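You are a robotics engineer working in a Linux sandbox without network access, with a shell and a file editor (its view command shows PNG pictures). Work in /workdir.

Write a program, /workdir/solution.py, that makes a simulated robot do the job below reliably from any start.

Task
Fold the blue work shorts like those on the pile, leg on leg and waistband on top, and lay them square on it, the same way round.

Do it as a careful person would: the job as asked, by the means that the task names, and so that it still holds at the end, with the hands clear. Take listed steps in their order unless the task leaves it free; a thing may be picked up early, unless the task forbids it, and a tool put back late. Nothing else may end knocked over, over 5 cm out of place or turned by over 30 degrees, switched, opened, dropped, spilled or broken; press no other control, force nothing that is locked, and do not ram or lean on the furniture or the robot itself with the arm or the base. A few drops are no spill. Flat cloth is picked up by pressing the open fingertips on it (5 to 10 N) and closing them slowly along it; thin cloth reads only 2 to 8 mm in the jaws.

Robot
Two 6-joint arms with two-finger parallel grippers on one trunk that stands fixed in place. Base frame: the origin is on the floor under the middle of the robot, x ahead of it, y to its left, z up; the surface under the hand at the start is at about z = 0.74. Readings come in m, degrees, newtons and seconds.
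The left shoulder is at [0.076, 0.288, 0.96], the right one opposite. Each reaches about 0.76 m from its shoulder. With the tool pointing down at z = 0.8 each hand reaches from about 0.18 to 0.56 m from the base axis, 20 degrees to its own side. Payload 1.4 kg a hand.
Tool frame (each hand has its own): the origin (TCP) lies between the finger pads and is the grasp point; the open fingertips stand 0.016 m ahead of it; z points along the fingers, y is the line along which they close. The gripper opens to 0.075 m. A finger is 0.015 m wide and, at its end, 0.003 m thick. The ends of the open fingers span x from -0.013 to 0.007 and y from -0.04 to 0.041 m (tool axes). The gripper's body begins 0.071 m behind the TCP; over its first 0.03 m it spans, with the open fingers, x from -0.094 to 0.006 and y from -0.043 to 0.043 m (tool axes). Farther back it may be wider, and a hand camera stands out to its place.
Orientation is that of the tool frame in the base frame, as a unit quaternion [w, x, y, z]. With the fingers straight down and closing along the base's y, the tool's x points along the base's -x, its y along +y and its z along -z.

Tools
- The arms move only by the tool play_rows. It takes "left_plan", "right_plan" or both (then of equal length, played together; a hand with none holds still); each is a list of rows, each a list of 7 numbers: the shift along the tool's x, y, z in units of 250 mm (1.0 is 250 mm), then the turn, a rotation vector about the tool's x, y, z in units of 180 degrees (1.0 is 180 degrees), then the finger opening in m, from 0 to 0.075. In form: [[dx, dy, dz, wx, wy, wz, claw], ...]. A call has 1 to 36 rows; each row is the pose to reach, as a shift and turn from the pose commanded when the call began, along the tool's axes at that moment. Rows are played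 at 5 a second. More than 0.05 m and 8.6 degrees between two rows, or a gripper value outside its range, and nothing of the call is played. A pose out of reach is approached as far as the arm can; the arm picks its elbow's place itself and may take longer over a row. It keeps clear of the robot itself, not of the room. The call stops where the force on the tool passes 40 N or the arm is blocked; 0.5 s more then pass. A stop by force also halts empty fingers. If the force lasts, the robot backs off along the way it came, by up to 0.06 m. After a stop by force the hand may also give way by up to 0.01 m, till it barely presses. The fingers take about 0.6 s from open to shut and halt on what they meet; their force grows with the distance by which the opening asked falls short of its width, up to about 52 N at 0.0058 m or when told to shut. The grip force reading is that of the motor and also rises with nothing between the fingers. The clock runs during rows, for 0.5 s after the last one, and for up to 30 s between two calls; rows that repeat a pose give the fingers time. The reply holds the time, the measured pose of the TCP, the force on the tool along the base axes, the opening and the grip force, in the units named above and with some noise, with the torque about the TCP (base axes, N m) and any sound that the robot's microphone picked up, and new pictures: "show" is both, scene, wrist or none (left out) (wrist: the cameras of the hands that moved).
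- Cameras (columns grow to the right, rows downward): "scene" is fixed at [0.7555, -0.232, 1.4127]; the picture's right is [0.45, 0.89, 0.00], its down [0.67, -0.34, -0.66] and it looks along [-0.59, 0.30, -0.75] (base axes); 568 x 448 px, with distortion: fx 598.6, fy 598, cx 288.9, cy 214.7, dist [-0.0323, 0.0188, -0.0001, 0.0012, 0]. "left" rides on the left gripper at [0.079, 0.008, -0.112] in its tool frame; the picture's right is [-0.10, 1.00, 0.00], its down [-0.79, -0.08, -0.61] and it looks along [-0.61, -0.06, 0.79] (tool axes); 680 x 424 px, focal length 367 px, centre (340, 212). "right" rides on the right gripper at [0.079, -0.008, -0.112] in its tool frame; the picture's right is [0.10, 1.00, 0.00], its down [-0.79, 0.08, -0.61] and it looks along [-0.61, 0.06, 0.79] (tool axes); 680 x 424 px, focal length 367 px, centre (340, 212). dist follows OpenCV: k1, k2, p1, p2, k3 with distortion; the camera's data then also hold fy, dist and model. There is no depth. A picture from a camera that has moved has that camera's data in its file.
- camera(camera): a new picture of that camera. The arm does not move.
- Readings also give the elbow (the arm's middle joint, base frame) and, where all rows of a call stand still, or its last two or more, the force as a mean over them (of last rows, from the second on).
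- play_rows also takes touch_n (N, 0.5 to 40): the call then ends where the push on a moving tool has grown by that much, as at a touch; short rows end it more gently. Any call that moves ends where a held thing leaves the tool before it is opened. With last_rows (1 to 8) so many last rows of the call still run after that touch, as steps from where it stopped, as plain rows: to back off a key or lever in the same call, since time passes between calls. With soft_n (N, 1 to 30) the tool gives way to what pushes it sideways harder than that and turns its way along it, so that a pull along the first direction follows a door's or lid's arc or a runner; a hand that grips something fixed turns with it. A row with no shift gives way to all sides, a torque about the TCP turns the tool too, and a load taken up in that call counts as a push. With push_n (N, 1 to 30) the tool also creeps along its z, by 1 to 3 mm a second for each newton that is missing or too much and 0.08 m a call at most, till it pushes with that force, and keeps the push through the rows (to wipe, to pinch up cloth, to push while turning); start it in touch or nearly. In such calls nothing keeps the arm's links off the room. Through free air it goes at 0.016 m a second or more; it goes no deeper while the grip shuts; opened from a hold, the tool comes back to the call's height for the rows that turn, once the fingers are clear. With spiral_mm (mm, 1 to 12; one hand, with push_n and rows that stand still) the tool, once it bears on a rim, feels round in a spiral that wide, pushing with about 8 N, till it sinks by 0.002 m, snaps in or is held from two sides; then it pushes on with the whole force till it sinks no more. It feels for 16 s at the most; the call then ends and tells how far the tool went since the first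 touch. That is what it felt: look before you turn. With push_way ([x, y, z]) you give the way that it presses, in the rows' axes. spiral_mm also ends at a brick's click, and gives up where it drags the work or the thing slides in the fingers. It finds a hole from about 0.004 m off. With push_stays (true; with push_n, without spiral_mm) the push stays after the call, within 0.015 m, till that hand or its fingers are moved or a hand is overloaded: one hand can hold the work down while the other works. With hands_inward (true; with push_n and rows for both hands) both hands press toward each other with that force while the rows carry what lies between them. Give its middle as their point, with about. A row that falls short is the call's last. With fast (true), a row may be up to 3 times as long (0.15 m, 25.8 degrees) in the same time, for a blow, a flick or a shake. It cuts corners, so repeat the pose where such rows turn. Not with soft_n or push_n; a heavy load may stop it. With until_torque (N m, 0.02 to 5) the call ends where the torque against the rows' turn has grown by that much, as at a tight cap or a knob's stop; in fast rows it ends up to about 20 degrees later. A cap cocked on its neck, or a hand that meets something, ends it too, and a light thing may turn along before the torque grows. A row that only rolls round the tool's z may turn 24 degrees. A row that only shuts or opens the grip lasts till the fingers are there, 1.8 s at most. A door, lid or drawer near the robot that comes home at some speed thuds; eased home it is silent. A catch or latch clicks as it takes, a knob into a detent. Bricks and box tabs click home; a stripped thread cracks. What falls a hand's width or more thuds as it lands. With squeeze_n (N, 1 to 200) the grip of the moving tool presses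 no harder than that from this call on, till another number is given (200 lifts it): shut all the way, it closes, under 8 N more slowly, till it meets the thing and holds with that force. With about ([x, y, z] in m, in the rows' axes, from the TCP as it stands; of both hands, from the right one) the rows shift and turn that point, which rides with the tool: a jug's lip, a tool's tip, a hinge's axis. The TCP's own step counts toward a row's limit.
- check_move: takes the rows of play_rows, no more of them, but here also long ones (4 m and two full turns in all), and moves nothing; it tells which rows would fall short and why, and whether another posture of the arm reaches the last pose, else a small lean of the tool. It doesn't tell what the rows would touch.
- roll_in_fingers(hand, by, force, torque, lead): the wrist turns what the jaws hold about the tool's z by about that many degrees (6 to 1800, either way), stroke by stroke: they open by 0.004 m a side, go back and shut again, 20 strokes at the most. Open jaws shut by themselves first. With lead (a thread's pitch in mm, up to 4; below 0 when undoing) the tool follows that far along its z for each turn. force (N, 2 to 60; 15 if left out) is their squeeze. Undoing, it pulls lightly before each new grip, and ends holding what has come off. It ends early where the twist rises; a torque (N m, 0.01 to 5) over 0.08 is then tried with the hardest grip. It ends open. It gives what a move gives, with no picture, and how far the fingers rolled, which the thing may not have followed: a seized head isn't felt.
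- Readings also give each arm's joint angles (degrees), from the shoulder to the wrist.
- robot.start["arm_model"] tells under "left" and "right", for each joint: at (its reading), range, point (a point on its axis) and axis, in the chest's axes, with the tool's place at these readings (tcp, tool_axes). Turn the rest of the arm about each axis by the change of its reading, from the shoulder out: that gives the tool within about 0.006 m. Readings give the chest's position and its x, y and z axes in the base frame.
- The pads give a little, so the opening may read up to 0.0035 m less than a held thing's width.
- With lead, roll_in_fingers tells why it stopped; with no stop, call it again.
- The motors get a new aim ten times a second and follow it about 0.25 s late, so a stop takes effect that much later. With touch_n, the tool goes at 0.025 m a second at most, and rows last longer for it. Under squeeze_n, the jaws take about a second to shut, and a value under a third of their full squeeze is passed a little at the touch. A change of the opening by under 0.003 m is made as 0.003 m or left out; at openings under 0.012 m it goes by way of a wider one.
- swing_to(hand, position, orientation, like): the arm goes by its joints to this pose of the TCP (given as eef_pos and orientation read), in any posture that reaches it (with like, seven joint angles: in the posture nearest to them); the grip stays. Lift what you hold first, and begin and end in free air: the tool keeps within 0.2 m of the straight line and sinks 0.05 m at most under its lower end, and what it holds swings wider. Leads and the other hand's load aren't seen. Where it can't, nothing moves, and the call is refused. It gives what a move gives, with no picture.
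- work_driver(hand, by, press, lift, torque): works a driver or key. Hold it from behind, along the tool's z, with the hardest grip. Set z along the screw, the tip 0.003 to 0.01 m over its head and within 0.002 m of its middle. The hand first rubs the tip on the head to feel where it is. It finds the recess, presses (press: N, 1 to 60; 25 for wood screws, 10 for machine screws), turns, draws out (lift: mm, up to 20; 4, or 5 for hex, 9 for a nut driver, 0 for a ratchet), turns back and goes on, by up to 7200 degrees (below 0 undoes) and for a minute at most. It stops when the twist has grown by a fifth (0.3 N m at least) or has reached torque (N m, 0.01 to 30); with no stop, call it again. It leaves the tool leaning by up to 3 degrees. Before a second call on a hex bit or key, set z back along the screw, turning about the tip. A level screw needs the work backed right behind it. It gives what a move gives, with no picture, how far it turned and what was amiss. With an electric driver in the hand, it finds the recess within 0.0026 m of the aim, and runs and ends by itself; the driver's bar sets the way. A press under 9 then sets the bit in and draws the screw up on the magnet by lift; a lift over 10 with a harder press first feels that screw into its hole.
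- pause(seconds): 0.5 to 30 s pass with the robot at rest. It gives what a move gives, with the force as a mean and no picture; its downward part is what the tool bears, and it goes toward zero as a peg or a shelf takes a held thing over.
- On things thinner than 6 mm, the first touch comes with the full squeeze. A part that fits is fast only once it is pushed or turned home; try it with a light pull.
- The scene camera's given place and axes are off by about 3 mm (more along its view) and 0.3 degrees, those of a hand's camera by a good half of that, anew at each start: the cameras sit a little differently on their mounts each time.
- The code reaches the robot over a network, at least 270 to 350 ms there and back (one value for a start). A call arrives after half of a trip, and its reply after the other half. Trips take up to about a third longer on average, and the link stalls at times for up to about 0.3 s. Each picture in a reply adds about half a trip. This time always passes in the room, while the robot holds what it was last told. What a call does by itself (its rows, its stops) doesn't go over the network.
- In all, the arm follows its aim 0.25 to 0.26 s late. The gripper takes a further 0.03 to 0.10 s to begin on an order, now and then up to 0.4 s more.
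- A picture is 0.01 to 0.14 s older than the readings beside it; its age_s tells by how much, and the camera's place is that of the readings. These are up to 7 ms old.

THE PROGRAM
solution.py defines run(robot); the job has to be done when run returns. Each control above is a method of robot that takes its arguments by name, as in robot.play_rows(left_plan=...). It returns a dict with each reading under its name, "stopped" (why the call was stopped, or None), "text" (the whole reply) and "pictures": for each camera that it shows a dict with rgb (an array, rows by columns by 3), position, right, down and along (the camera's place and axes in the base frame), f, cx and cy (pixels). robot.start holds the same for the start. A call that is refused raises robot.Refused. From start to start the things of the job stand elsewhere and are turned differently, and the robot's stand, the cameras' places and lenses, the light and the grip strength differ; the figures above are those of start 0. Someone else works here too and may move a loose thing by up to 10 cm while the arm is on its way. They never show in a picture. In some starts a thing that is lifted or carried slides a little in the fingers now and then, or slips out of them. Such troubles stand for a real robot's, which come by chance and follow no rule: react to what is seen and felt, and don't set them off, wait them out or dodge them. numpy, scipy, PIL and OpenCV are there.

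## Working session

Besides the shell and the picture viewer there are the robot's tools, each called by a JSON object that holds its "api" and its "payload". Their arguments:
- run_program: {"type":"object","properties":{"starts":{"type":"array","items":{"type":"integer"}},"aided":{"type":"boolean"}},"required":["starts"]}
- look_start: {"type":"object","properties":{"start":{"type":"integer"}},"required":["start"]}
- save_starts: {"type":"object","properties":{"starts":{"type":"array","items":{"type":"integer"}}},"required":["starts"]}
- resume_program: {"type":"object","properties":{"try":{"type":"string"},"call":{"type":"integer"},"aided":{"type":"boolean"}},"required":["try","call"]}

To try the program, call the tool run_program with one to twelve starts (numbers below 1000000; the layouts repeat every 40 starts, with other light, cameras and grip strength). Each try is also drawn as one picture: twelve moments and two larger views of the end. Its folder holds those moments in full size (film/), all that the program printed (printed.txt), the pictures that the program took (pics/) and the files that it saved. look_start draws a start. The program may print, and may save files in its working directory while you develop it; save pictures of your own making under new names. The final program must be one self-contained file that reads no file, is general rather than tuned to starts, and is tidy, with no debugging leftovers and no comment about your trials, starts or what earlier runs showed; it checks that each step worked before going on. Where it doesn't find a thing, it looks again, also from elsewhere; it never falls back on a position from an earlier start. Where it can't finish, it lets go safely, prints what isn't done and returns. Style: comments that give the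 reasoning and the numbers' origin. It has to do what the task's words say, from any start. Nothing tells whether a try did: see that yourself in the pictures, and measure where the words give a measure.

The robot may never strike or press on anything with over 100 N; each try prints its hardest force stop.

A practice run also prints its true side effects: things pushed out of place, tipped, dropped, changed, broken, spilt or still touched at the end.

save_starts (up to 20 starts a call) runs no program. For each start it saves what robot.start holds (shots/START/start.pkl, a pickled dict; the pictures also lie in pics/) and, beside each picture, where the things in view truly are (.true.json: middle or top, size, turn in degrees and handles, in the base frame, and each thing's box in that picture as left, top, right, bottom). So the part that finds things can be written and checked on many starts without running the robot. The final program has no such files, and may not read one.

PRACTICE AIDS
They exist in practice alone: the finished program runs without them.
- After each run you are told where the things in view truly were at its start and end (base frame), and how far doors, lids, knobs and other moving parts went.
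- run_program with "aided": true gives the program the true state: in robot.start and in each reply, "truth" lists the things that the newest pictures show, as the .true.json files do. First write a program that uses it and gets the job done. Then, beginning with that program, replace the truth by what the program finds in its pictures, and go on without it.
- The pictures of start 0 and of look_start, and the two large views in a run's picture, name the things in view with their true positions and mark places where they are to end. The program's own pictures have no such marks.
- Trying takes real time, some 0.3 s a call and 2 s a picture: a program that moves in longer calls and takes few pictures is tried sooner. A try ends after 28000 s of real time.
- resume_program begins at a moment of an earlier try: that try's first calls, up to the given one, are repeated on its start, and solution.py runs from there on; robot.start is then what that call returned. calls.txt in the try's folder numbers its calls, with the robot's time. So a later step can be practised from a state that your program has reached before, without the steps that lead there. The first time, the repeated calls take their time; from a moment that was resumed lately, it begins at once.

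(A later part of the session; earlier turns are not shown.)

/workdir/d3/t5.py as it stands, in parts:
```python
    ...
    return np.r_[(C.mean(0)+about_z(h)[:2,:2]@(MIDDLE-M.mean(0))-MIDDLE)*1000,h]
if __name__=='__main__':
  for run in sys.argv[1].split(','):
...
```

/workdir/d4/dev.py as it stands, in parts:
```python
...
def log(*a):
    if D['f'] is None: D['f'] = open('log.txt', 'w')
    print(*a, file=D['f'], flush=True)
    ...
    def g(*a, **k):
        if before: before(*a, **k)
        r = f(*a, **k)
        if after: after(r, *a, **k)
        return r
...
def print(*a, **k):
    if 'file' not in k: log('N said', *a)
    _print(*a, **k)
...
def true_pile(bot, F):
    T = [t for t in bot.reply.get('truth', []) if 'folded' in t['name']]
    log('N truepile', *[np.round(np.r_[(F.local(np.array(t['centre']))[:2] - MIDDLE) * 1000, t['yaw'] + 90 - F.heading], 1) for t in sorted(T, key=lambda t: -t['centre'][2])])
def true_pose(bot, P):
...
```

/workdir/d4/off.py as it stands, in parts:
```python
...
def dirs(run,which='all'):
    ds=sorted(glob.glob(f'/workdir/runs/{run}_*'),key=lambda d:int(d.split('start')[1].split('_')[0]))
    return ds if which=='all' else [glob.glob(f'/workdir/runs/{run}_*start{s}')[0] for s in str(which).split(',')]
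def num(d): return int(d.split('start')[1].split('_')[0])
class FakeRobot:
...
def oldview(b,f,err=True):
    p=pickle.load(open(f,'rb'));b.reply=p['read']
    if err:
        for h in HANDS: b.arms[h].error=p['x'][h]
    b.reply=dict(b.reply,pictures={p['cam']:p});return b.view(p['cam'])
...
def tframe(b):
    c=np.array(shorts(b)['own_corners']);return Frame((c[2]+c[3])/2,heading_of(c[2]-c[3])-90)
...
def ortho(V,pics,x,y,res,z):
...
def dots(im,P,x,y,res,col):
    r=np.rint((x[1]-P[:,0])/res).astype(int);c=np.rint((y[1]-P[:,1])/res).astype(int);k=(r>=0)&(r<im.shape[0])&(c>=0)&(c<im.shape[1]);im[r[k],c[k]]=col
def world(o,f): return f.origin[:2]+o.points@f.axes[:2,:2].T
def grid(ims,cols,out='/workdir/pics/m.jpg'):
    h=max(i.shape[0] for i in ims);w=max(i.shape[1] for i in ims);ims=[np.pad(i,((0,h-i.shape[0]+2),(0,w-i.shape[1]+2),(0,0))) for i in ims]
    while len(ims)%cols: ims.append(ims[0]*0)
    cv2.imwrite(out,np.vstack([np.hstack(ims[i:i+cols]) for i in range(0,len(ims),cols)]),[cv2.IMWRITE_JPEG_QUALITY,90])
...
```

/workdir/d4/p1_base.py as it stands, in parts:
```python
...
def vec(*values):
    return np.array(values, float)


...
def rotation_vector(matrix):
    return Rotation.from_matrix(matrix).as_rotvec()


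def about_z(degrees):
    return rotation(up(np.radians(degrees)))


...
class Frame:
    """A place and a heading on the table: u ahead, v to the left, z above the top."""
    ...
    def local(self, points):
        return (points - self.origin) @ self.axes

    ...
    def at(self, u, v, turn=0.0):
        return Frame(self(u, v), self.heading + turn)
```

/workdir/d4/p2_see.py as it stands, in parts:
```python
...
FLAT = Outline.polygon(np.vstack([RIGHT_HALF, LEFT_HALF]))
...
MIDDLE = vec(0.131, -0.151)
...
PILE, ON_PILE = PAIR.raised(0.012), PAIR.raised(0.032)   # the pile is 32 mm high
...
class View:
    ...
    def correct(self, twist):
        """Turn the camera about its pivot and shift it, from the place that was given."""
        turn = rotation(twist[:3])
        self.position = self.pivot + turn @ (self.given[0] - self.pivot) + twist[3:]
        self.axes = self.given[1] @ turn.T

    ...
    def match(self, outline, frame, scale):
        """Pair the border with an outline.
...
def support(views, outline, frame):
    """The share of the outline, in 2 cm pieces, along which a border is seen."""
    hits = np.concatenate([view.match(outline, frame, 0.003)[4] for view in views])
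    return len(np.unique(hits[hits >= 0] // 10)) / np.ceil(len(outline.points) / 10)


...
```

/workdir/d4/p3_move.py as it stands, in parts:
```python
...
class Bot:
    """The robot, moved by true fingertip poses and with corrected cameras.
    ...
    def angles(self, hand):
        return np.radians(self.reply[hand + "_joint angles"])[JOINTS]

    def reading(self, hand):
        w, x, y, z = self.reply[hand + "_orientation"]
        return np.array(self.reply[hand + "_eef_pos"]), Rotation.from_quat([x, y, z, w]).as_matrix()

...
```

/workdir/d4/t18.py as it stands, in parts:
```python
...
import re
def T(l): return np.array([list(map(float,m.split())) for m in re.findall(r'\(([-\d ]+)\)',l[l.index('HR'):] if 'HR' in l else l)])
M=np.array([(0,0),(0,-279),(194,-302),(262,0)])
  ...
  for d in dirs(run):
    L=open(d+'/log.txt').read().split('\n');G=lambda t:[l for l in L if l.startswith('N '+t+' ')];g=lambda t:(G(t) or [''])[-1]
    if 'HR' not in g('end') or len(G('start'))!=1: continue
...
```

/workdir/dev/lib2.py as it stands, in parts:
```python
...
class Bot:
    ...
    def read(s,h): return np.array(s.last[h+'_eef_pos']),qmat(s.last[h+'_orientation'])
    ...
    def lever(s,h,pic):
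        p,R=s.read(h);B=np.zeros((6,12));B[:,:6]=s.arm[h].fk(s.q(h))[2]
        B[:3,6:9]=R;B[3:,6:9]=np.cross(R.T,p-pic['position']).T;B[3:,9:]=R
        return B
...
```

View /workdir/pics/m.jpg

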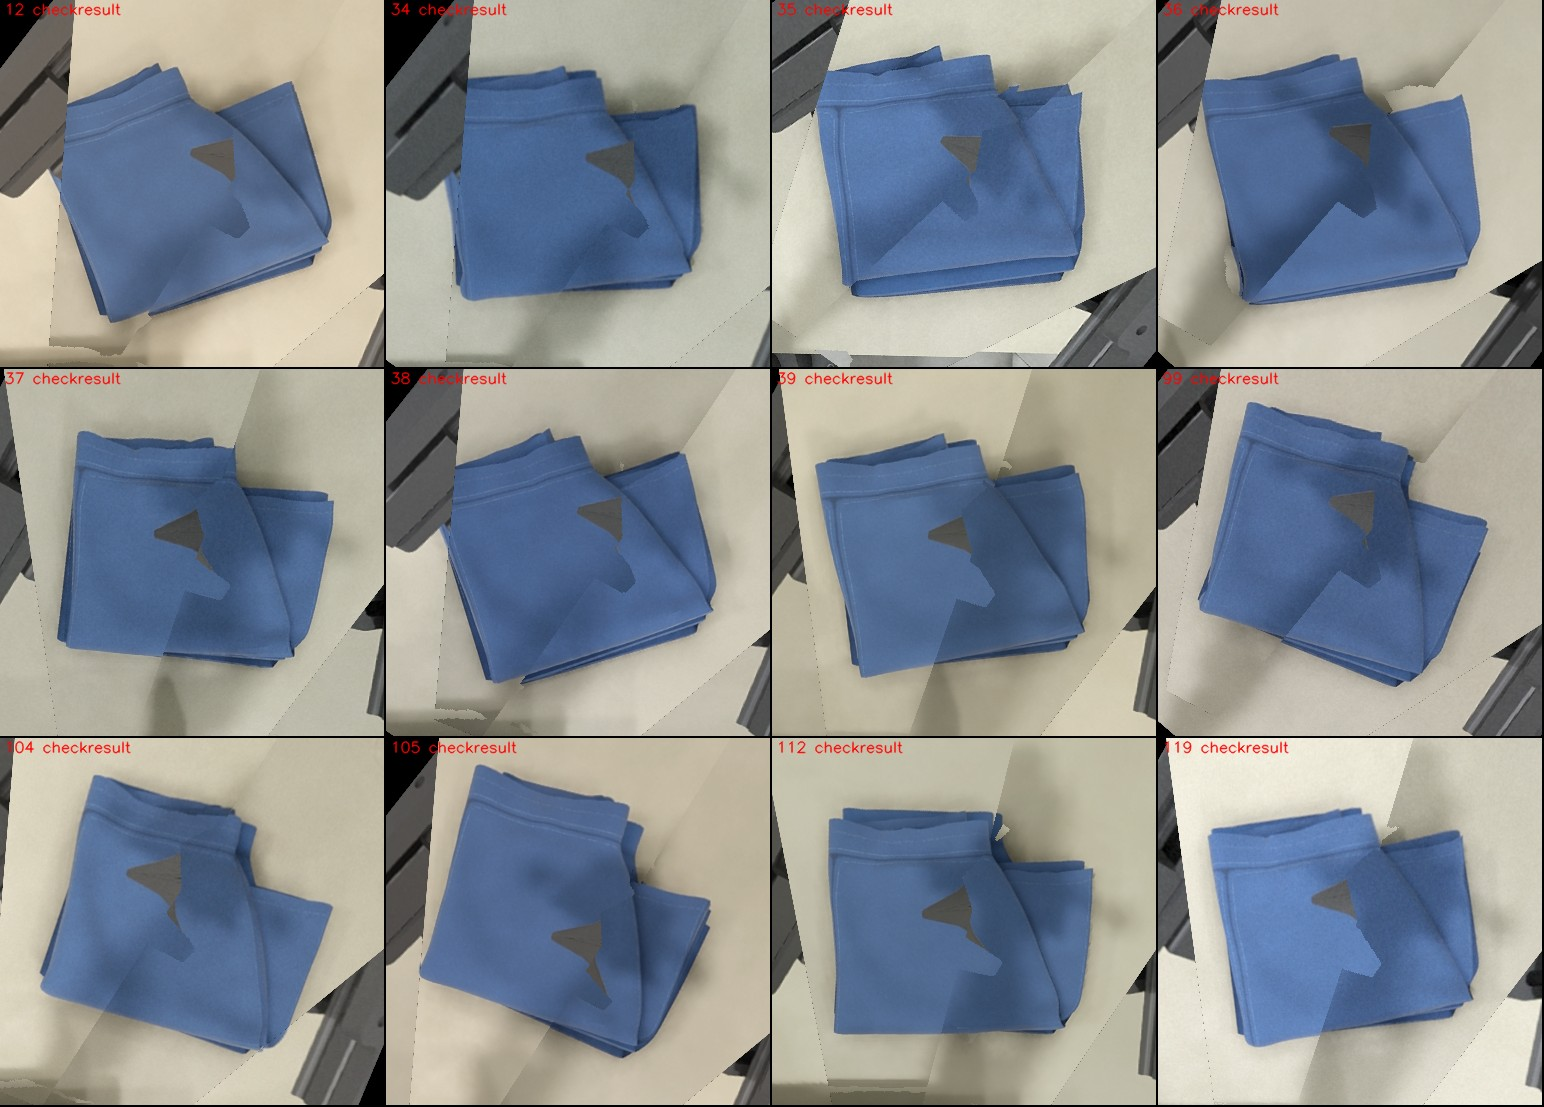

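```bash
cd /workdir/d4; cat > t19.py <<'EOF'
from off import *
import re
def T(l): return np.array([list(map(float,m.split())) for m in re.findall(r'\(([-\d ]+)\)',l[l.index('HR'):] if 'HR' in l else l)])
M=np.array([(0,0),(0,-279),(194,-302),(262,0)])
def pose(c):
    C=np.array([c[np.argmin(np.linalg.norm(c-m,axis=1))] for m in M]);a,b=M-M.mean(0),C-C.mean(0);return C,np.degrees(np.arctan2((a[:,0]*b[:,1]-a[:,1]*b[:,0]).sum(),(a*b).sum()))
def path(run,v):
    if run=='019': return dict(e=((270,-110),(22,-275)),f=((280,-100),(22,-275)),g=((270,-100),(22,-275)))[v]
    return {'020':((270,-105),(21,-271)),'022':((265,-100),(16,-268))}.get(run) or PATHS[run]
PATHS={}
def load(runs):
  R=[]
  for run in runs:
    for d in dirs(run):
        L=open(d+'/log.txt').read().split('\n');G=lambda t:[l for l in L if l.startswith('N '+t+' ')];g=lambda t:(G(t) or [''])[-1]
        if 'HR' not in g('end') or len(G('start'))!=1: continue
        C,h=pose(T(g('c1'))[:,:2]);st=g('start');s0=np.array(st.split('[')[1].split(']')[0].split(),float);h0=float(st.split(']')[1].split()[0])
        C0,dh=pose(T(st)[:,:2]) if '(' in st else (M,0)
        pl=list(map(float,[l for l in L if l.startswith('N PILE.')][-1].split('(')[1].split(')')[0].split()))
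        p=np.array(g('truepile').split('[')[1].split(']')[0].split(),float) if '[' in g('truepile') else np.full(3,np.nan)
        via,end=path(run,g('variant')[10:11]) if not g('path') else np.array(g('path').split()[2:],float).reshape(2,2)
        c=Frame(np.array(pl[:2])/1000,pl[2])(*MIDDLE)
        R.append(dict(run=run,s=num(d),h=h,C=C,C0=C0,s0=s0,h0=h0,dh=dh,pile=np.r_[c[:2]*1000,pl[2]],perr=p,via=np.array(via,float),end=np.array(end,float),gap=float(g('gap')[6:])))
  return R
def trail(r,Lh,al):
    h=np.radians(r['h0']);p=r['s0']+about_z(r['h0'])[:2,:2]@(0,26)
    for q in (r['via'],r['end']):
        d=q-p;s=np.linalg.norm(d);b=np.arctan2(-d[1],-d[0]);e=h+np.radians(al)-b
        h=b+2*np.arctan(np.tan(e/2)*np.exp(-s/Lh))-np.radians(al);p=q
    return np.degrees(h)
if __name__=='__main__':
    R=load(sys.argv[1].split(','));h=np.array([r['h'] for r in R]);print(len(R),'sd',h.std())
    from scipy.optimize import least_squares
    x=least_squares(lambda x:[trail(r,*x)-r['h'] for r in R],[190,60]);print(x.x,np.std(x.fun))
    res=-x.fun
    F=dict(h0=[r['h0'] for r in R],u0=[r['s0'][0] for r in R],v0=[r['s0'][1] for r in R],px=[r['pile'][0] for r in R],py=[r['pile'][1] for r in R],ph=[r['pile'][2] for r in R],gap=[r['gap'] for r in R],dh=[r['dh'] for r in R],far=[r['C0'][3,0] for r in R],left=[r['C0'][3,1] for r in R],endu=[r['C'][1,0]-r['end'][0] for r in R],endv=[r['C'][1,1]-r['end'][1] for r in R])
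    for k,v in F.items(): print(k,'sd',np.std(v).round(1),'corr h',np.corrcoef(v,h)[0,1].round(2),'corr res',np.corrcoef(v,res)[0,1].round(2),'slope',np.polyfit(v,res,1)[0].round(3))
    for r,e in zip(R,res): print(r['run'],r['s'],round(r['h'],1),'res',round(e,1),r['h0'],r['s0'],r['pile'].round(),'corner-end',r['C'][1]-r['end'],r['perr'])
EOF
python3 t19.py 019,020,022
```

```text
34 sd 2.9367028655347127
[341.316  66.918] 2.4933322525345316
h0 sd 4.5 corr h 0.51 corr res 0.01 slope 0.007
u0 sd 8.5 corr h -0.3 corr res -0.03 slope -0.008
v0 sd 6.1 corr h 0.03 corr res 0.06 slope 0.026
px sd 29.9 corr h 0.26 corr res 0.15 slope 0.012
py sd 70.5 corr h 0.03 corr res 0.13 slope 0.005
ph sd 11.4 corr h -0.39 corr res -0.37 slope -0.08
gap sd 0.6 corr h 0.05 corr res 0.02 slope 0.094
dh sd 0.9 corr h 0.52 corr res 0.46 slope 1.272
far sd 5.4 corr h -0.43 corr res -0.47 slope -0.217
left sd 4.0 corr h 0.28 corr res 0.22 slope 0.135
endu sd 12.4 corr h 0.62 corr res 0.41 slope 0.083
endv sd 5.8 corr h -0.21 corr res -0.21 slope -0.09
019 52 -9.0 res -4.6 21.2 [220.  90.] [ 403. -478.   18.] corner-end [-38.  -5.] [-15.1   0.4  -1.3]
019 64 -1.3 res 1.4 27.3 [225.  72.] [ 382. -550.  -20.] corner-end [-19. -11.] [ 6.5 -5.5  1. ]
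019 65 -1.3 res -1.5 36.2 [220.  78.] [ 448. -509.  -24.] corner-end [-9. -7.] [ 3.5 -0.5  0.2]
019 66 -4.4 res -1.9 26.4 [219.  65.] [ 388. -498.   -9.] corner-end [-8.  1.] [8.4 7.  0.1]
019 68 -0.8 res -0.6 33.8 [215.  68.] [ 430. -567.   -3.] corner-end [-21.  -5.] [ 2.1 -5.6  0.3]
019 69 -1.4 res -1.3 32.2 [206.  70.] [ 408. -551.    6.] corner-end [-19.  -6.] [5.9 1.9 0.8]
019 70 -0.2 res -0.3 33.3 [209.  69.] [ 391. -492.   -8.] corner-end [-21.  -4.] [5.5 4.  0.3]
019 72 2.9 res 3.5 28.7 [197.  74.] [ 394. -392.   -3.] corner-end [-22.  -5.] [ 5.8 -2.7  0.4]
019 73 -0.3 res 2.9 24.0 [217.  75.] [ 327. -469.   -0.] corner-end [-20.  -8.] [5.1 1.3 0. ]
019 74 1.4 res 4.6 23.3 [213.  68.] [ 404. -462.    1.] corner-end [-6. -7.] [17.   7.4  0.7]
020 17 1.4 res 0.2 35.1 [204.  68.] [ 364. -522.    4.] corner-end [-2. -9.] [13.8  4.3  0.2]
020 26 -1.2 res -2.3 36.0 [209.  70.] [ 388. -496.   -9.] corner-end [-12.  -2.] [8.7 5.8 0. ]
020 28 -2.8 res -3.6 36.4 [215.  71.] [ 428. -569.   -4.] corner-end [-16.   0.] [ 4.3 -3.6  0.5]
020 29 -1.4 res -2.5 34.8 [203.  68.] [ 406. -551.    7.] corner-end [-13.  -7.] [6.4 1.3 0.4]
020 30 2.0 res 1.1 35.3 [208.  67.] [ 391. -490.   -8.] corner-end [-20. -13.] [5.8 2.3 0.5]
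020 31 -2.8 res -4.0 36.4 [207.  72.] [ 359. -583.   -4.] corner-end [-10.  -8.] [ 2.5 -4.  -0.8]
020 32 -2.1 res -3.0 33.2 [197.  73.] [ 394. -392.   -3.] corner-end [-18. -13.] [ 5.3 -3.1  0.4]
020 33 -0.8 res -1.8 34.5 [201.  73.] [ 326. -468.    0.] corner-end [-17.  -5.] [ 5.4 -0.1 -0.1]
020 59 5.4 res 3.9 38.4 [214.  73.] [ 450. -622.  -22.] corner-end [ 4. -6.] [10.1  8.8  0.6]
020 72 -0.8 res -1.4 32.6 [199.  71.] [ 393. -392.   -3.] corner-end [-13. -10.] [ 5.8 -2.   0.3]
020 74 0.0 res -1.0 34.9 [203.  71.] [ 405. -462.    1.] corner-end [ -2. -11.] [16.6  7.   0.6]
020 79 1.6 res 0.7 33.0 [196.  70.] [ 416. -428.    6.] corner-end [  3. -12.] [14.9  5.5  1.5]
022 12 -2.4 res -2.4 32.4 [200.  85.] [ 404. -478.   19.] corner-end [-39.   0.] [-16.7   0.1  -2.1]
022 34 3.8 res 2.9 34.9 [201.  75.] [ 406. -463.    2.] corner-end [-2. -4.] [14.9  7.8  0.3]
022 35 1.8 res -0.1 38.3 [204.  75.] [ 382. -647.    5.] corner-end [28.  8.] [29.1 13.5  1.6]
022 36 -1.0 res -2.1 36.2 [205.  77.] [ 436. -626.    8.] corner-end [-11.   2.] [ 6.4 -3.4  0.6]
022 37 1.2 res -0.3 36.8 [203.  71.] [ 434. -429.   -6.] corner-end [-8. -6.] [9.3 3.9 0. ]
022 38 -1.4 res -2.4 34.9 [199.  78.] [ 387. -480.   17.] corner-end [-16.  -8.] [-0.7 -1.3 -1.3]
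022 39 3.6 res 2.8 33.9 [197.  78.] [ 415. -426.    7.] corner-end [ 0. -5.] [15.6  3.9  1.2]
022 99 4.3 res 2.9 38.7 [209.  88.] [ 452. -618.  -21.] corner-end [ 1. -1.] [10.   5.6  0.4]
022 104 3.0 res 1.8 38.9 [217.  71.] [ 384. -549.  -20.] corner-end [  1. -24.] [ 5.4 -5.9  0.8]
022 105 4.7 res 3.0 41.5 [218.  87.] [ 449. -508.  -24.] corner-end [  4. -17.] [ 3.6 -2.4  0.2]
022 112 3.6 res 2.9 33.6 [196.  80.] [ 391. -392.   -4.] corner-end [-15.  -2.] [ 8.3 -2.   0.8]
022 119 3.7 res 2.4 34.5 [192.  77.] [ 415. -426.    6.] corner-end [  0. -11.] [15.2  3.5  1.5]
```

```bash
cd /workdir/d4; L=/workdir/runs/022_start35/log.txt; n=$(grep -n "N pat1" $L | cut -d: -f1); tail -n +$n $L | grep -v "^     T" | cut -c1-190; python3 - <<'EOF'
import pickle,glob,numpy as np
np.set_printoptions(precision=1,suppress=True,linewidth=200)
for s in (35,36,34,39,99,105,112,38):
    p=pickle.load(open(sorted(glob.glob(f'/workdir/runs/022_start{s}/s???_lineup_r.pkl'))[0],'rb'));x=p['x']['right'];print(s,np.degrees(x[:9]),x[9:]*1000)
EOF
```

```text
N pat1 (355 195 2.3) HR(208 -310 2) HL(186 -295 21) WL(278 -126 5) WR(267 -178 9) N(258 4 25) top 31
[150.3|916] line_up |l [302 359 950] e[ 2 -1 0] F[2 0 2] g0.0 q[ -8 -3 110 73 87 -70]
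[153.9|920] line_up/find_pile/look_down |r [ 298 -528 1016] e[ 1 1 -5] F[2 0 2] g0.0 q[-24 11 85 76 113 -61]
[159.4|926] line_up/find_pile/look_down |r [ 381 -424 1017] e[-1 1 -4] F[ 1 -1 1] g0.0 q[-38 14 81 77 67 62]
N PILE.line_up (239 -502 5.2) 0.8 0.0 HR(370 364 2) HL(349 380 21) WL(449 544 5) WR(436 493 9) N(435 674 25) top 31
[162.0|931] line_up/find_pile/look_down |r [ 388 -543 1018] e[ 0 0 -3] F[-1 2 -1] g0.0 q[-51 27 63 78 67 62]
[167.6|937] line_up/find_pile/look_down |r [ 280 -626 1015] e[ 0 -1 -5] F[ 4 -2 2] g0.0 q[-40 24 67 78 114 -61]
N PILE.line_up (237 -509 5.4) 0.91 0.0 HR(374 370 2) HL(353 386 21) WL(454 549 5) WR(440 498 9) N(440 680 25) top 31
[173.6|944] line_up/glide |r [453 46 808] e[ 2 -2 -2] F[-5 -4 0] g70.0 q[42 64 40 60 98 35]
[180.3|1049] line_up/glide |r [ 407 -280 802] e[-1 1 -6] F[-1 1 -2] g70.0 q[ 8 30 102 42 90 -40]
[182.7|1052] line_up/look_down |r [ 370 -314 1013] e[ 0 -1 -8] F[1 0 0] g0.0 q[ 18 7 90 76 114 -60]
[188.3|1058] line_up/look_down |r [ 363 -180 1018] e[ 0 -1 -3] F[-2 2 -1] g0.0 q[ 4 10 86 76 67 61]
N PAIR.line_up (230 -220 45.6) 0.87 0.0 HR(208 -333 2) HL(186 -317 21) WL(283 -154 4) WR(270 -205 9) N(267 -24 25) top 30
N conflict line_up PAIR 0.0
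N conflict line_up PILE 0.01
N start [204.  75.] 38.3 (8 -296 10) (208 -333 2) (271 1 16) (17 -3 17)
[191.7|1062] pull_onto_pile/pinch |r [ 425 -381 807] e[2 0 0] F[0 0 0] g60.7 q[-19 32 99 38 81 23]
N conflict pinch PAIR_WITHOUT_BAND 0.19
[194.6|1077] pull_onto_pile/pinch |r [ 419 -404 740] e[-2 -1 -7] F[0 0 8] g60.5 q[-22 41 101 28 82 20]
[197.5|1120] pull_onto_pile/pinch |r [ 411 -411 742] e[10 14 0] F[4 2 8] g7.9 q[-25 40 103 27 78 17]
[199.4|1149] pull_onto_pile/pinch |r [ 400 -418 765] e[-1 8 -7] F[ 0 1 -2] g7.4 q[-26 36 103 32 80 16]
N gap 7.4
[200.9|1170] pull_onto_pile/carry |r [ 401 -422 818] e[ 0 3 -7] F[ 0 0 -3] g6.1 q[-34 30 105 34 61 6]
[203.2|1210] pull_onto_pile/carry |r [ 510 -576 825] e[-2 5 0] F[-7 7 -2] g6.1 q[-41 62 44 54 58 -2]
[205.6|1244] pull_onto_pile/carry |r [ 383 -692 813] e[ 6 8 -7] F[ 4 -5 -1] g5.9 q[-61 64 44 59 59 5]
[207.5|1268] pull_onto_pile/carry |r [ 303 -765 793] e[16 15 3] F[-1 8 1] g6.1 q[-68 66 41 56 72 8]
[210.1|1290] pull_onto_pile |r [ 244 -785 860] e[ 2 1 -10] F[-1 2 0] g35.1 q[-74 58 40 62 74 3]
[212.9|1295] check_result/look_down |r [ 387 -547 1017] e[-2 -3 -4] F[-1 0 0] g0.0 q[-51 28 62 79 67 62]
[218.6|1300] check_result/look_down |r [ 282 -626 1015] e[ 1 -1 -5] F[ 1 -1 0] g0.0 q[-40 24 67 78 114 -62]
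N top seen [24 16  3 26] true [21 14  0] HR(257 -280 21) HL(231 -282 49) WL(320 -112 38) WR(299 -174 40) N(298 8 55) top 62
N truepile [29.1 13.5  1.6] [12.4 16.6 -0.4]
N end (237 -516 7.4) HR(257 -280 21) HL(231 -282 49) WL(320 -112 38) WR(299 -174 40) N(298 8 55) top 62
N c1 (44 -260 44) (257 -280 21) (303 38 44) (49 30 49)
N said Trouble while getting it square: the pair lies 2.6 cm off the pile's edges.
[221.6|1303] finish/let_go |l [300 360 950] e[0 0 0] F[0 0 1] g0.0 q[ -8 -3 110 73 87 -70] |r [ 299 -362 948] e[-1 -2 -2] F[2 0 0] g0.0 q[ -6 -5 112 66 88 -72]
N said Not done: getting it square.
35 [-0.9  1.6 -0.6  5.5 -0.4  0.1  0.  -0.  -0. ] [-2.8  0.7 -4.5]
36 [ 0.3 -0.1  0.3 -0.1  0.4 -1.7 -0.  -0.1 -0. ] [ 1.  -0.3 -1.1]
34 [-0.1  0.8  0.1  2.7  0.   0.3  0.  -0.   0. ] [-4.4 -0.4 -1.9]
39 [-0.6  0.8 -0.2  2.1  1.1  3.9 -0.  -0.2  0. ] [-3.5  1.3 -1.7]
99 [-0.5  0.6 -0.2  1.3 -0.5  1.5 -0.  -0.1  0. ] [-1.   0.5 -2.2]
105 [ 0.7  0.1 -0.2 -1.   1.6  2.8 -0.1 -0.2  0. ] [-0.1  0.6 -1.4]
112 [-1.3  0.   0.1 -0.1 -2.3  1.5  0.  -0.2  0. ] [-1.5 -1.4 -1. ]
38 [ 0.7  0.2 -0.2 -0.   0.5 -0.5 -0.1 -0.2 -0. ] [-0.7  0.7 -1.5]
```

```bash
cd /workdir/d4; cat > t20.py <<'EOF'
from off import *
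ims=[]
for s in (105,112,38):
    d=dirs('022',s)[0];b=Bot(FakeRobot(num(d)));fs=sorted(glob.glob(d+'/s???_lineup_r.pkl'))[-4:-2]
    l=[l for l in open(d+'/log.txt') if l.startswith('N PILE.')][-1].split('(')[1].split(')')[0].split();F=Frame((float(l[0])/1000,float(l[1])/1000),float(l[2]));c=F(0.127,-0.15)
    x=c[0]+np.array([-0.2,0.2]);y=c[1]+np.array([-0.2,0.2]);V=[oldview(b,f) for f in fs]
    im=ortho(V,[pickle.load(open(f,'rb'))['rgb'] for f in fs],x,y,0.0008,0.025)
    dots(im,world(PILE,F),x,y,0.0008,(0,0,255))
    for t in b.reply['truth']:
        if 'folded' in t['name']:
            print(s,{k:(np.round(v,3) if k!='name' else v) for k,v in t.items() if k not in('box','handles')})
            Q=Frame(t['centre'],t['yaw']);sz=np.array(t['size'][:2])/2
            P=np.array([Q(a*sz[0],b_*sz[1]) for a,b_ in [(-1,k) for k in np.linspace(-1,1,60)]+[(1,k) for k in np.linspace(-1,1,60)]+[(k,-1) for k in np.linspace(-1,1,60)]+[(k,1) for k in np.linspace(-1,1,60)]])
            dots(im,P,x,y,0.0008,(0,160,0) if t['centre'][2]>0.755 else (0,0,0))
    ims.append(im)
grid(ims,3)
EOF
python3 t20.py
```

```text
105 {'name': 'folded blue shorts', 'centre': array([ 0.454, -0.515,  0.764]), 'size': array([0.317, 0.278, 0.016]), 'yaw': np.float64(-112.0), 'tilt': np.int64(0), 'foot_top_z': array([0.756, 0.772])}
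105 {'name': 'folded blue shorts', 'centre': array([ 0.449, -0.497,  0.748]), 'size': array([0.317, 0.278, 0.016]), 'yaw': np.float64(-114.0), 'tilt': np.int64(0), 'foot_top_z': array([0.737, 0.758])}
112 {'name': 'folded blue shorts', 'centre': array([ 0.403, -0.397,  0.764]), 'size': array([0.317, 0.278, 0.016]), 'yaw': np.float64(-91.0), 'tilt': np.int64(0), 'foot_top_z': array([0.756, 0.772])}
112 {'name': 'folded blue shorts', 'centre': array([ 0.383, -0.397,  0.748]), 'size': array([0.317, 0.278, 0.016]), 'yaw': np.float64(-94.0), 'tilt': np.int64(0), 'foot_top_z': array([0.737, 0.758])}
38 {'name': 'folded blue shorts', 'centre': array([ 0.391, -0.483,  0.764]), 'size': array([0.317, 0.278, 0.016]), 'yaw': np.float64(-72.0), 'tilt': np.int64(0), 'foot_top_z': array([0.756, 0.772])}
38 {'name': 'folded blue shorts', 'centre': array([ 0.369, -0.478,  0.748]), 'size': array([0.317, 0.278, 0.016]), 'yaw': np.float64(-74.0), 'tilt': np.int64(0), 'foot_top_z': array([0.737, 0.758])}
```

View /workdir/pics/m.jpg

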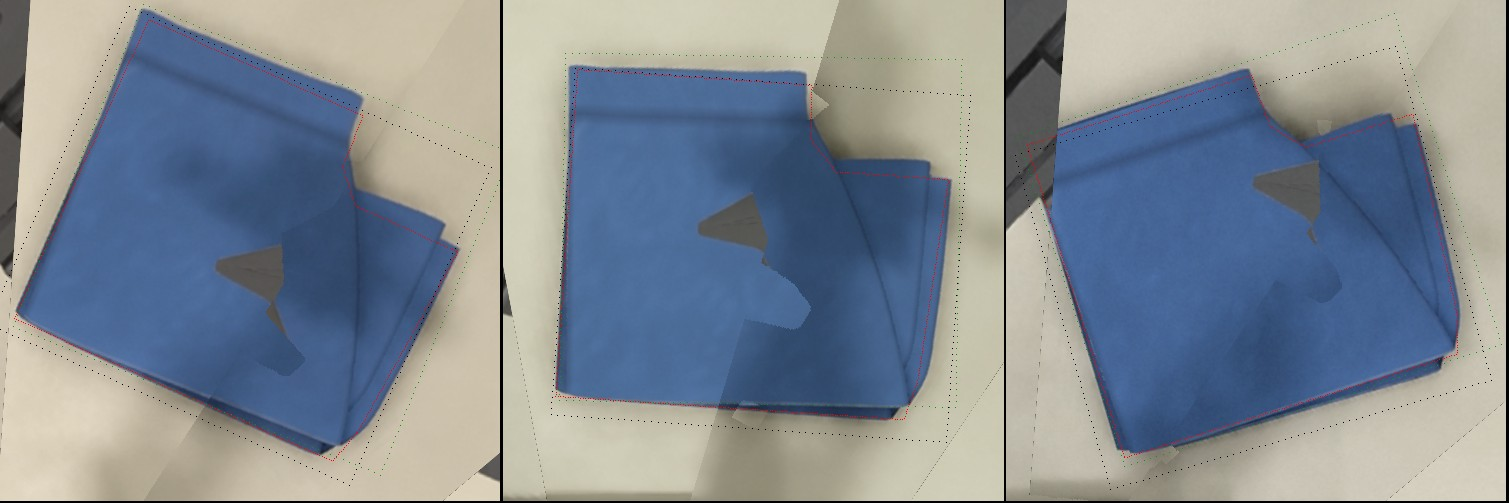

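```bash
cd /workdir/d4; cat > t21.py <<'EOF'
from off import *
rows=[]
for run in ('018','019','020','022'):
  for d in dirs(run):
    L=[l for l in open(d+'/log.txt') if l.startswith('N PILE.')]
    fs=sorted(glob.glob(d+'/s???_lineup_r.pkl'))
    if not L or not fs: continue
    l=L[-1].split('(')[1].split(')')[0].split();F=Frame((float(l[0])/1000,float(l[1])/1000),float(l[2]))
    T={}
    for f in fs[:4]:
        p=pickle.load(open(f,'rb'))
        for t in p['read']['truth']:
            if 'folded' in t['name']: T[t['centre'][2]>0.755]=t
    if len(T)<2: continue
    e=p['x']['right']
    rows.append(np.r_[num(d),T[True]['yaw']+90,F.local(np.array(T[True]['centre']))[:2]*1000,F.local(np.array(T[False]['centre']))[:2]*1000,T[True]['yaw']+90-F.heading,np.degrees(e[[1,3,4]]),F(*MIDDLE)[:2]*1000])
R=np.array(sorted(rows,key=lambda r:r[1]));np.set_printoptions(precision=1)
for r in R: print(int(r[0]),r[1],'top',r[2:4].round(),'low',r[4:6].round(),'dh',r[6].round(1),'j2 j4 j5',r[7:10],r[10:].round())
np.save('/tmp/R.npy',R)
EOF
python3 t21.py
```

```text
25 -22.0 top [ 139. -154.] low [ 127. -139.] dh 1.9 j2 j4 j5 [ 0.1 -1.2  1.7] [ 448. -509.]
65 -22.0 top [ 139. -153.] low [ 127. -139.] dh 2.2 j2 j4 j5 [ 0.3 -1.3  1.6] [ 448. -509.]
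105 -22.0 top [ 139. -155.] low [ 127. -140.] dh 2.2 j2 j4 j5 [ 0.1 -1.   1.6] [ 449. -508.]
19 -19.0 top [ 144. -147.] low [ 130. -135.] dh 2.1 j2 j4 j5 [ 0.4  1.5 -0.5] [ 453. -619.]
59 -19.0 top [ 145. -144.] low [ 132. -132.] dh 2.6 j2 j4 j5 [ 0.7  0.7 -0.2] [ 450. -622.]
99 -19.0 top [ 145. -147.] low [ 131. -135.] dh 2.4 j2 j4 j5 [ 0.6  1.3 -0.5] [ 452. -618.]
24 -17.0 top [ 139. -158.] low [ 125. -146.] dh 2.9 j2 j4 j5 [ 0.1 -0.1 -1.8] [ 385. -551.]
64 -17.0 top [ 142. -158.] low [ 128. -146.] dh 3.0 j2 j4 j5 [ 0.2 -0.4 -1.9] [ 382. -550.]
104 -17.0 top [ 140. -159.] low [ 126. -147.] dh 2.8 j2 j4 j5 [ 0.3 -0.3 -1.7] [ 384. -549.]
0 -11.0 top [ 143. -155.] low [ 126. -148.] dh 2.5 j2 j4 j5 [ 0.  -0.2 -0.5] [ 435. -558.]
66 -7.0 top [ 143. -145.] low [ 124. -140.] dh 2.1 j2 j4 j5 [ 0.3  0.2 -0.4] [ 388. -498.]
26 -7.0 top [ 144. -147.] low [ 125. -142.] dh 2.0 j2 j4 j5 [ 0.1  0.2 -0.5] [ 388. -496.]
70 -6.0 top [ 141. -148.] low [ 121. -143.] dh 2.3 j2 j4 j5 [ 0.4 -0.2 -1.2] [ 391. -492.]
30 -6.0 top [ 141. -151.] low [ 121. -146.] dh 2.5 j2 j4 j5 [ 0.4 -0.1 -1.2] [ 391. -490.]
37 -4.0 top [ 144. -149.] low [ 124. -147.] dh 2.0 j2 j4 j5 [ 0.7  0.9 -1.9] [ 434. -429.]
31 -3.0 top [ 139. -156.] low [ 118. -156.] dh 1.2 j2 j4 j5 [0.4 0.2 0.8] [ 359. -583.]
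23 -1.0 top [ 139. -157.] low [ 119. -159.] dh 1.4 j2 j4 j5 [ 0.3 -0.9 -1.2] [ 400. -524.]
68 -1.0 top [ 137. -158.] low [ 117. -159.] dh 2.3 j2 j4 j5 [ 0.1 -0.4 -0.2] [ 430. -567.]
72 -1.0 top [ 140. -156.] low [ 121. -157.] dh 2.4 j2 j4 j5 [ 0.1 -0.1 -2.3] [ 394. -392.]
28 -1.0 top [ 140. -157.] low [ 120. -157.] dh 2.5 j2 j4 j5 [ 0.1 -0.4 -0.2] [ 428. -569.]
32 -1.0 top [ 140. -156.] low [ 121. -157.] dh 2.4 j2 j4 j5 [ 0.4 -0.4 -2.3] [ 394. -392.]
72 -1.0 top [ 141. -155.] low [ 121. -156.] dh 2.3 j2 j4 j5 [ 0.2 -0.1 -2.2] [ 393. -392.]
112 -1.0 top [ 144. -155.] low [ 124. -156.] dh 2.8 j2 j4 j5 [ 0.  -0.1 -2.3] [ 391. -392.]
10 2.0 top [ 131. -155.] low [ 112. -157.] dh 2.0 j2 j4 j5 [ 0.4 -2.  -0.4] [ 395. -613.]
21 2.0 top [ 131. -153.] low [ 111. -156.] dh 1.9 j2 j4 j5 [ 0.4 -2.1  1.3] [ 425. -627.]
73 2.0 top [ 140. -152.] low [ 121. -154.] dh 2.0 j2 j4 j5 [ 0.4 -0.2 -0.1] [ 327. -469.]
33 2.0 top [ 141. -153.] low [ 122. -155.] dh 1.9 j2 j4 j5 [ 0.4 -0.1 -0.2] [ 326. -468.]
74 4.0 top [ 152. -145.] low [ 133. -146.] dh 2.7 j2 j4 j5 [ 1.   2.7 -0.1] [ 404. -462.]
74 4.0 top [ 151. -146.] low [ 132. -146.] dh 2.6 j2 j4 j5 [ 1.   2.6 -0. ] [ 405. -462.]
34 4.0 top [ 150. -145.] low [ 131. -145.] dh 2.3 j2 j4 j5 [0.8 2.7 0. ] [ 406. -463.]
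17 6.0 top [ 149. -147.] low [ 131. -146.] dh 2.1 j2 j4 j5 [ 0.8  2.2 -0.8] [ 363. -523.]
17 6.0 top [ 149. -148.] low [ 131. -147.] dh 2.2 j2 j4 j5 [ 0.8  2.1 -0.9] [ 364. -522.]
69 9.0 top [ 141. -151.] low [ 124. -148.] dh 2.8 j2 j4 j5 [ 0.5 -0.4  1. ] [ 408. -551.]
29 9.0 top [ 142. -151.] low [ 125. -148.] dh 2.4 j2 j4 j5 [0.4 0.1 1.1] [ 406. -551.]
35 9.0 top [ 164. -139.] low [ 147. -136.] dh 3.6 j2 j4 j5 [ 1.6  5.5 -0.4] [ 382. -647.]
79 10.0 top [ 150. -148.] low [ 132. -145.] dh 3.3 j2 j4 j5 [1.1 1.9 1.1] [ 416. -427.]
79 10.0 top [ 149. -147.] low [ 132. -144.] dh 3.5 j2 j4 j5 [1.1 1.9 1.1] [ 416. -428.]
39 10.0 top [ 150. -149.] low [ 133. -146.] dh 3.2 j2 j4 j5 [0.8 2.1 1.1] [ 415. -426.]
119 10.0 top [ 150. -149.] low [ 132. -146.] dh 3.5 j2 j4 j5 [1.1 1.8 1.1] [ 415. -426.]
36 11.0 top [ 142. -156.] low [ 125. -152.] dh 2.6 j2 j4 j5 [-0.1 -0.1  0.4] [ 436. -626.]
8 13.0 top [ 141. -146.] low [ 124. -141.] dh 3.0 j2 j4 j5 [0.4 0.3 1.5] [ 432. -472.]
18 14.0 top [ 145. -155.] low [ 128. -148.] dh 2.5 j2 j4 j5 [ 0.1 -0.2 -0.2] [ 390. -540.]
22 14.0 top [ 151. -151.] low [ 134. -144.] dh 2.9 j2 j4 j5 [0.9 2.4 1.8] [ 363. -615.]
15 18.0 top [ 139. -159.] low [ 119. -148.] dh 1.7 j2 j4 j5 [ 0.2  0.1 -1.1] [ 387. -575.]
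38 18.0 top [ 134. -155.] low [ 114. -144.] dh 0.7 j2 j4 j5 [ 0.2 -0.   0.5] [ 387. -480.]
52 19.0 top [ 120. -153.] low [ 100. -141.] dh 0.7 j2 j4 j5 [-0.5 -3.3 -0.3] [ 403. -478.]
12 19.0 top [ 118. -153.] low [  98. -141.] dh -0.1 j2 j4 j5 [-0.4 -3.7 -0.3] [ 404. -478.]
```

```bash
cd /workdir/d4; cat > t22.py <<'EOF'
from off import *
np.set_printoptions(precision=1)
R=np.load('/tmp/R.npy');hd=R[:,1]
A=np.c_[np.ones(len(R)),hd,np.abs(hd),R[:,8],R[:,9]];co=np.linalg.lstsq(A,R[:,[4,5,6]],rcond=None)[0];print(np.round(co,2).T,(R[:,[4,5,6]]-A@co).std(0))
def truepile(T):
    h=T[True]['yaw']+90;u,v,dh=vec(1,h,abs(h),0,0)@co
    return Frame(T[False]['centre'],h-dh).at(-u/1000,-v/1000)
def single(v,o,F):
    spread=np.repeat((0.1,0.012),3);x=np.zeros(6);x0=np.r_[rotation_vector((v.given[1].T@v.axes).T),0,0,0];x[:3]=x0[:3]
    for scale in (0.03,0.03,0.02,0.015,0.01,0.006,0.004,0.003,0.002,0.002,0.002):
        v.correct(x);P,g,m,w,_=v.match(o,F,scale);J=np.c_[np.cross(P-v.pivot,g),g];N=np.diag(1/spread**2)+J.T@(J*w[:,None]);x-=np.linalg.solve(N,x/spread**2+J.T@(w*m))
    v.correct(x);return x,np.sqrt(np.diag(np.linalg.inv(N)))
def load(run,s):
    d=dirs(run,s)[0];b=Bot(FakeRobot(num(d)));out=[];T={}
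    for f in sorted(glob.glob(d+'/s???_lineup_r.pkl'))[:4]:
        for t in pickle.load(open(f,'rb'))['read']['truth']:
            if 'folded' in t['name']: T[t['centre'][2]>0.755]=t
    n=sum(l.startswith('N PILE.') for l in open(d+'/log.txt'))
    for f in sorted(glob.glob(d+'/s???_survey_r.pkl')):
        v=oldview(b,f);out.append((v,FLAT,tframe(b),b.angles('right'),b.reading('right')))
    for f in sorted(glob.glob(d+'/s???_lineup_r.pkl'))[:2*n]:
        v=oldview(b,f);out.append((v,PILE,truepile(T),b.angles('right'),b.reading('right')))
    return b,out
if __name__=='__main__':
  for run,s in (('022',35),('022',12),('022',34),('022',36),('022',112)):
    b,out=load(run,s);print('==',s,np.degrees(b.arms['right'].error[:6]))
    for v,o,F,q,(tcp,ax) in out:
        m=v.lever@b.arms['right'].error;v.correct(m);x,sd=single(v,o,F)
        print(np.degrees(q).round().astype(int),'world',np.degrees(x[:3]),(x[3:]*1000).round(),'tool',np.degrees(x[:3]@ax),'model',np.degrees(m[:3]),(m[3:]*1000).round(),'sd',np.degrees(sd[:3]).max().round(1),'sup',round(support([v],o,F),2))
EOF
python3 t22.py
```

```text
[[ 121.9   -0.2    0.1    4.8    0.8]
 [-154.8   -0.1    0.8    1.7    0.3]
 [   2.3   -0.    -0.     0.3    0.1]] [2.8 3.6 0.5]
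== 35 [-0.9  1.6 -0.6  5.5 -0.4  0.1]
[ 10 -10 110  85  88  10] world [-0.9  6.6  0.7] [ 4. -4.  7.] tool [ 1.   6.6 -0.5] model [-0.8  6.4 -1. ] [-15.  -4.   8.] sd 0.5 sup 0.56
[  3  22  80  78  90 -72] world [0.1 7.4 0.7] [3. 0. 1.] tool [-7.2  1.8 -0.7] model [ 0.1  6.5 -0.9] [-21.  -3.  -2.] sd 0.5 sup 0.36
[ 5 41 70 61 89 -5] world [-0.3  7.6  0.4] [-4.  2.  1.] tool [-1.1  7.5 -0.2] model [-0.2  6.5 -0.9] [-20.  -7.  -3.] sd 0.4 sup 0.31
[-24  11  85  76 113 -61] world [ 6.1  5.5 -1.1] [  5.  -3. -11.] tool [-8.   1.  -1.6] model [ 3.   5.7 -0.8] [-16.   8.  -4.] sd 1.5 sup 0.69
[-38  14  81  77  67  62] world [5.5 4.7 0.2] [ 0.  3. -9.] tool [5.  4.4 2.8] model [ 4.3  4.9 -0.9] [-16.   2.  -3.] sd 1.7 sup 0.62
[-51  27  63  78  67  62] world [7.9 1.9 0.1] [ -4.   8. -13.] tool [4.1 6.1 3.4] model [ 5.3  3.9 -0.8] [-16.   5.  -6.] sd 1.7 sup 0.69
[-40  24  67  78 114 -61] world [8.  5.5 0.9] [ 13.   4. -11.] tool [-8.7  1.6 -4.1] model [ 4.4  4.7 -0.8] [-14.  11.  -7.] sd 1.5 sup 0.67
== 12 [ 1.3 -0.4  0.1 -3.7 -0.3 -5.9]
[ 22  -6 107  84  87  21] world [ 2.3 -4.7  6. ] [ 3.  9. -5.] tool [-1.8 -4.6 -6.3] model [ 2.2 -3.9  7.3] [11.  5. -3.] sd 0.4 sup 0.56
[ 10  23  79  79  90 -64] world [ 1.1 -4.4  6.1] [ 7. 12.  0.] tool [ 4.  -2.2 -6.1] model [ 1.2 -3.9  7.3] [19. 11.  0.] sd 0.4 sup 0.56
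[11 44 66 63 90  1] world [ 0.  -4.8  5.5] [1. 6. 1.] tool [ 0.  -4.7 -5.6] model [ 0.2 -4.2  7.3] [14.  9.  2.] sd 0.5 sup 0.4
[-26  13  84  86 113 -54] world [ 0.4 -1.4  6.6] [ 9. -7. -2.] tool [ 2.6 -2.7 -5.7] model [-0.1 -1.9  6.8] [19. -4. -0.] sd 1.7 sup 0.64
[-40  16  80  86  67  68] world [-2.4 -4.6  5.6] [ -9. -16.  -4.] tool [-2.7 -0.2 -7.1] model [-3.8 -5.   6.8] [ 8.  1. -0.] sd 1.8 sup 0.69
== 34 [-0.1  0.8  0.1  2.7  0.   0.3]
[ 24  -5 106  84  87  24] world [-1.8  2.4 -0.1] [ 2. -4. -5.] tool [1.8 2.4 0.3] model [-1.5  3.3 -0.4] [-5. -5.  1.] sd 1.1 sup 0.38
[ 13  24  78  79  90 -62] world [-0.7  4.1  0.3] [ 4.  1. -2.] tool [-3.8  1.7 -0.3] model [-0.8  3.5 -0.4] [-10.   1.  -3.] sd 0.6 sup 0.46
[13 44 65 63 90  2] world [-0.7  4.  -0.2] [ 1. -3. -2.] tool [-0.   4.1  0.2] model [-0.8  3.5 -0.4] [-9. -3. -4.] sd 0.4 sup 0.37
[-26  12  83  80 113 -61] world [4.8 3.9 0.1] [10. -4. -9.] tool [-5.8  0.2 -2.1] model [ 1.6  3.1 -0.4] [-5.  6. -4.] sd 1.5 sup 0.6
[-39  15  80  80  67  61] world [ 4.4  4.6 -1. ] [ 7. -6. -6.] tool [4.5 3.  3.4] model [ 2.3  2.9 -0.4] [-9.  0. -5.] sd 1.5 sup 0.62
== 36 [ 0.3 -0.1  0.3 -0.1  0.4 -1.7]
[  7 -10 110  85  89   7] world [-0.2 -0.6  1.7] [ 3.  1. -0.] tool [ 0.3 -0.6 -1.7] model [-0.2 -0.   2.1] [-2. -2.  0.] sd 0.3 sup 0.56
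[  1  21  81  78  90 -74] world [-0.3  0.   1.9] [4. 3. 1.] tool [ 0.   0.3 -1.9] model [-0.3  0.1  2. ] [ 1. -0.  1.] sd 0.4 sup 0.5
[ 4 42 70 61 89 -6] world [-0.5  0.3  1.5] [1. 1. 0.] tool [ 0.2  0.4 -1.6] model [-0.6 -0.   2. ] [-2. -1.  1.] sd 0.4 sup 0.37
[-26  13  83  82 112 -58] world [0.7 0.7 2.6] [ 7. -9. -6.] tool [-0.1 -0.4 -2.8] model [0.1 0.8 1.9] [ 1. -0.  2.] sd 1.0 sup 0.73
[-39  16  79  83  66  63] world [-0.4 -0.2  1.7] [ 0. -9. -4.] tool [ 0.3 -0.  -1.7] model [-0.8 -0.1  1.8] [-2.  2. -0.] sd 1.7 sup 0.58
[-46  34  55  84  66  64] world [ 0.3 -0.5  1.9] [-3. -9. -6.] tool [ 0.2  1.  -1.7] model [-1.   0.1  1.8] [-2.  3. -0.] sd 1.9 sup 0.71
[-35  30  61  82 113 -60] world [0.9 1.1 2.5] [ 8. -6. -5.] tool [-0.5 -0.2 -2.8] model [0.1 0.9 1.9] [1. 0. 2.] sd 1.5 sup 0.67
== 112 [-1.3  0.   0.1 -0.1 -2.3  1.5]
[ 30  -3 104  83  86  30] world [ 1.9  0.3 -2.6] [ 2.  4. -1.] tool [-2.1  0.2  2.4] model [ 1.8  0.9 -3. ] [2. 2. 2.] sd 0.6 sup 0.48
[ 17  26  75  79  90 -58] world [ 2.6  0.6 -2.1] [ 2.  3. -2.] tool [-1.3 -2.3  2.2] model [ 2.4  0.5 -2.8] [ 1. -0. -1.] sd 0.3 sup 0.56
[17 47 60 65 91  6] world [ 2.5  0.3 -2.4] [-0.  1.  1.] tool [-2.2 -0.2  2.7] model [ 2.4  0.4 -2.5] [ 3. -4.  1.] sd 0.4 sup 0.38
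[-24  13  83  83 115 -62] world [ 3.3 -1.  -1.9] [ 8. -1. -8.] tool [-2.7 -2.4  1.5] model [ 1.9 -1.7 -2.6] [-1.  0. -4.] sd 1.7 sup 0.58
[-38  16  80  83  69  60] world [ 4.2 -1.4 -3.3] [ -5. -16.  -2.] tool [-1.9  3.6  3.7] model [ 1.9 -0.9 -2.7] [-0. -5.  4.] sd 1.9 sup 0.55
[-23   6  91  85  70  59] world [ 3.2  0.3 -2.9] [  5. -13.   4.] tool [-1.1  2.8  3.1] model [ 2.  -0.4 -2.9] [ 2. -4.  4.] sd 1.3 sup 0.75
[ -7   3  95  85 115 -60] world [ 6.1 -0.1 -2.6] [  6. -15. -11.] tool [-4.5 -4.6  1.8] model [ 2.3 -1.1 -2.8] [-1.  2. -4.] sd 1.4 sup 0.64
```

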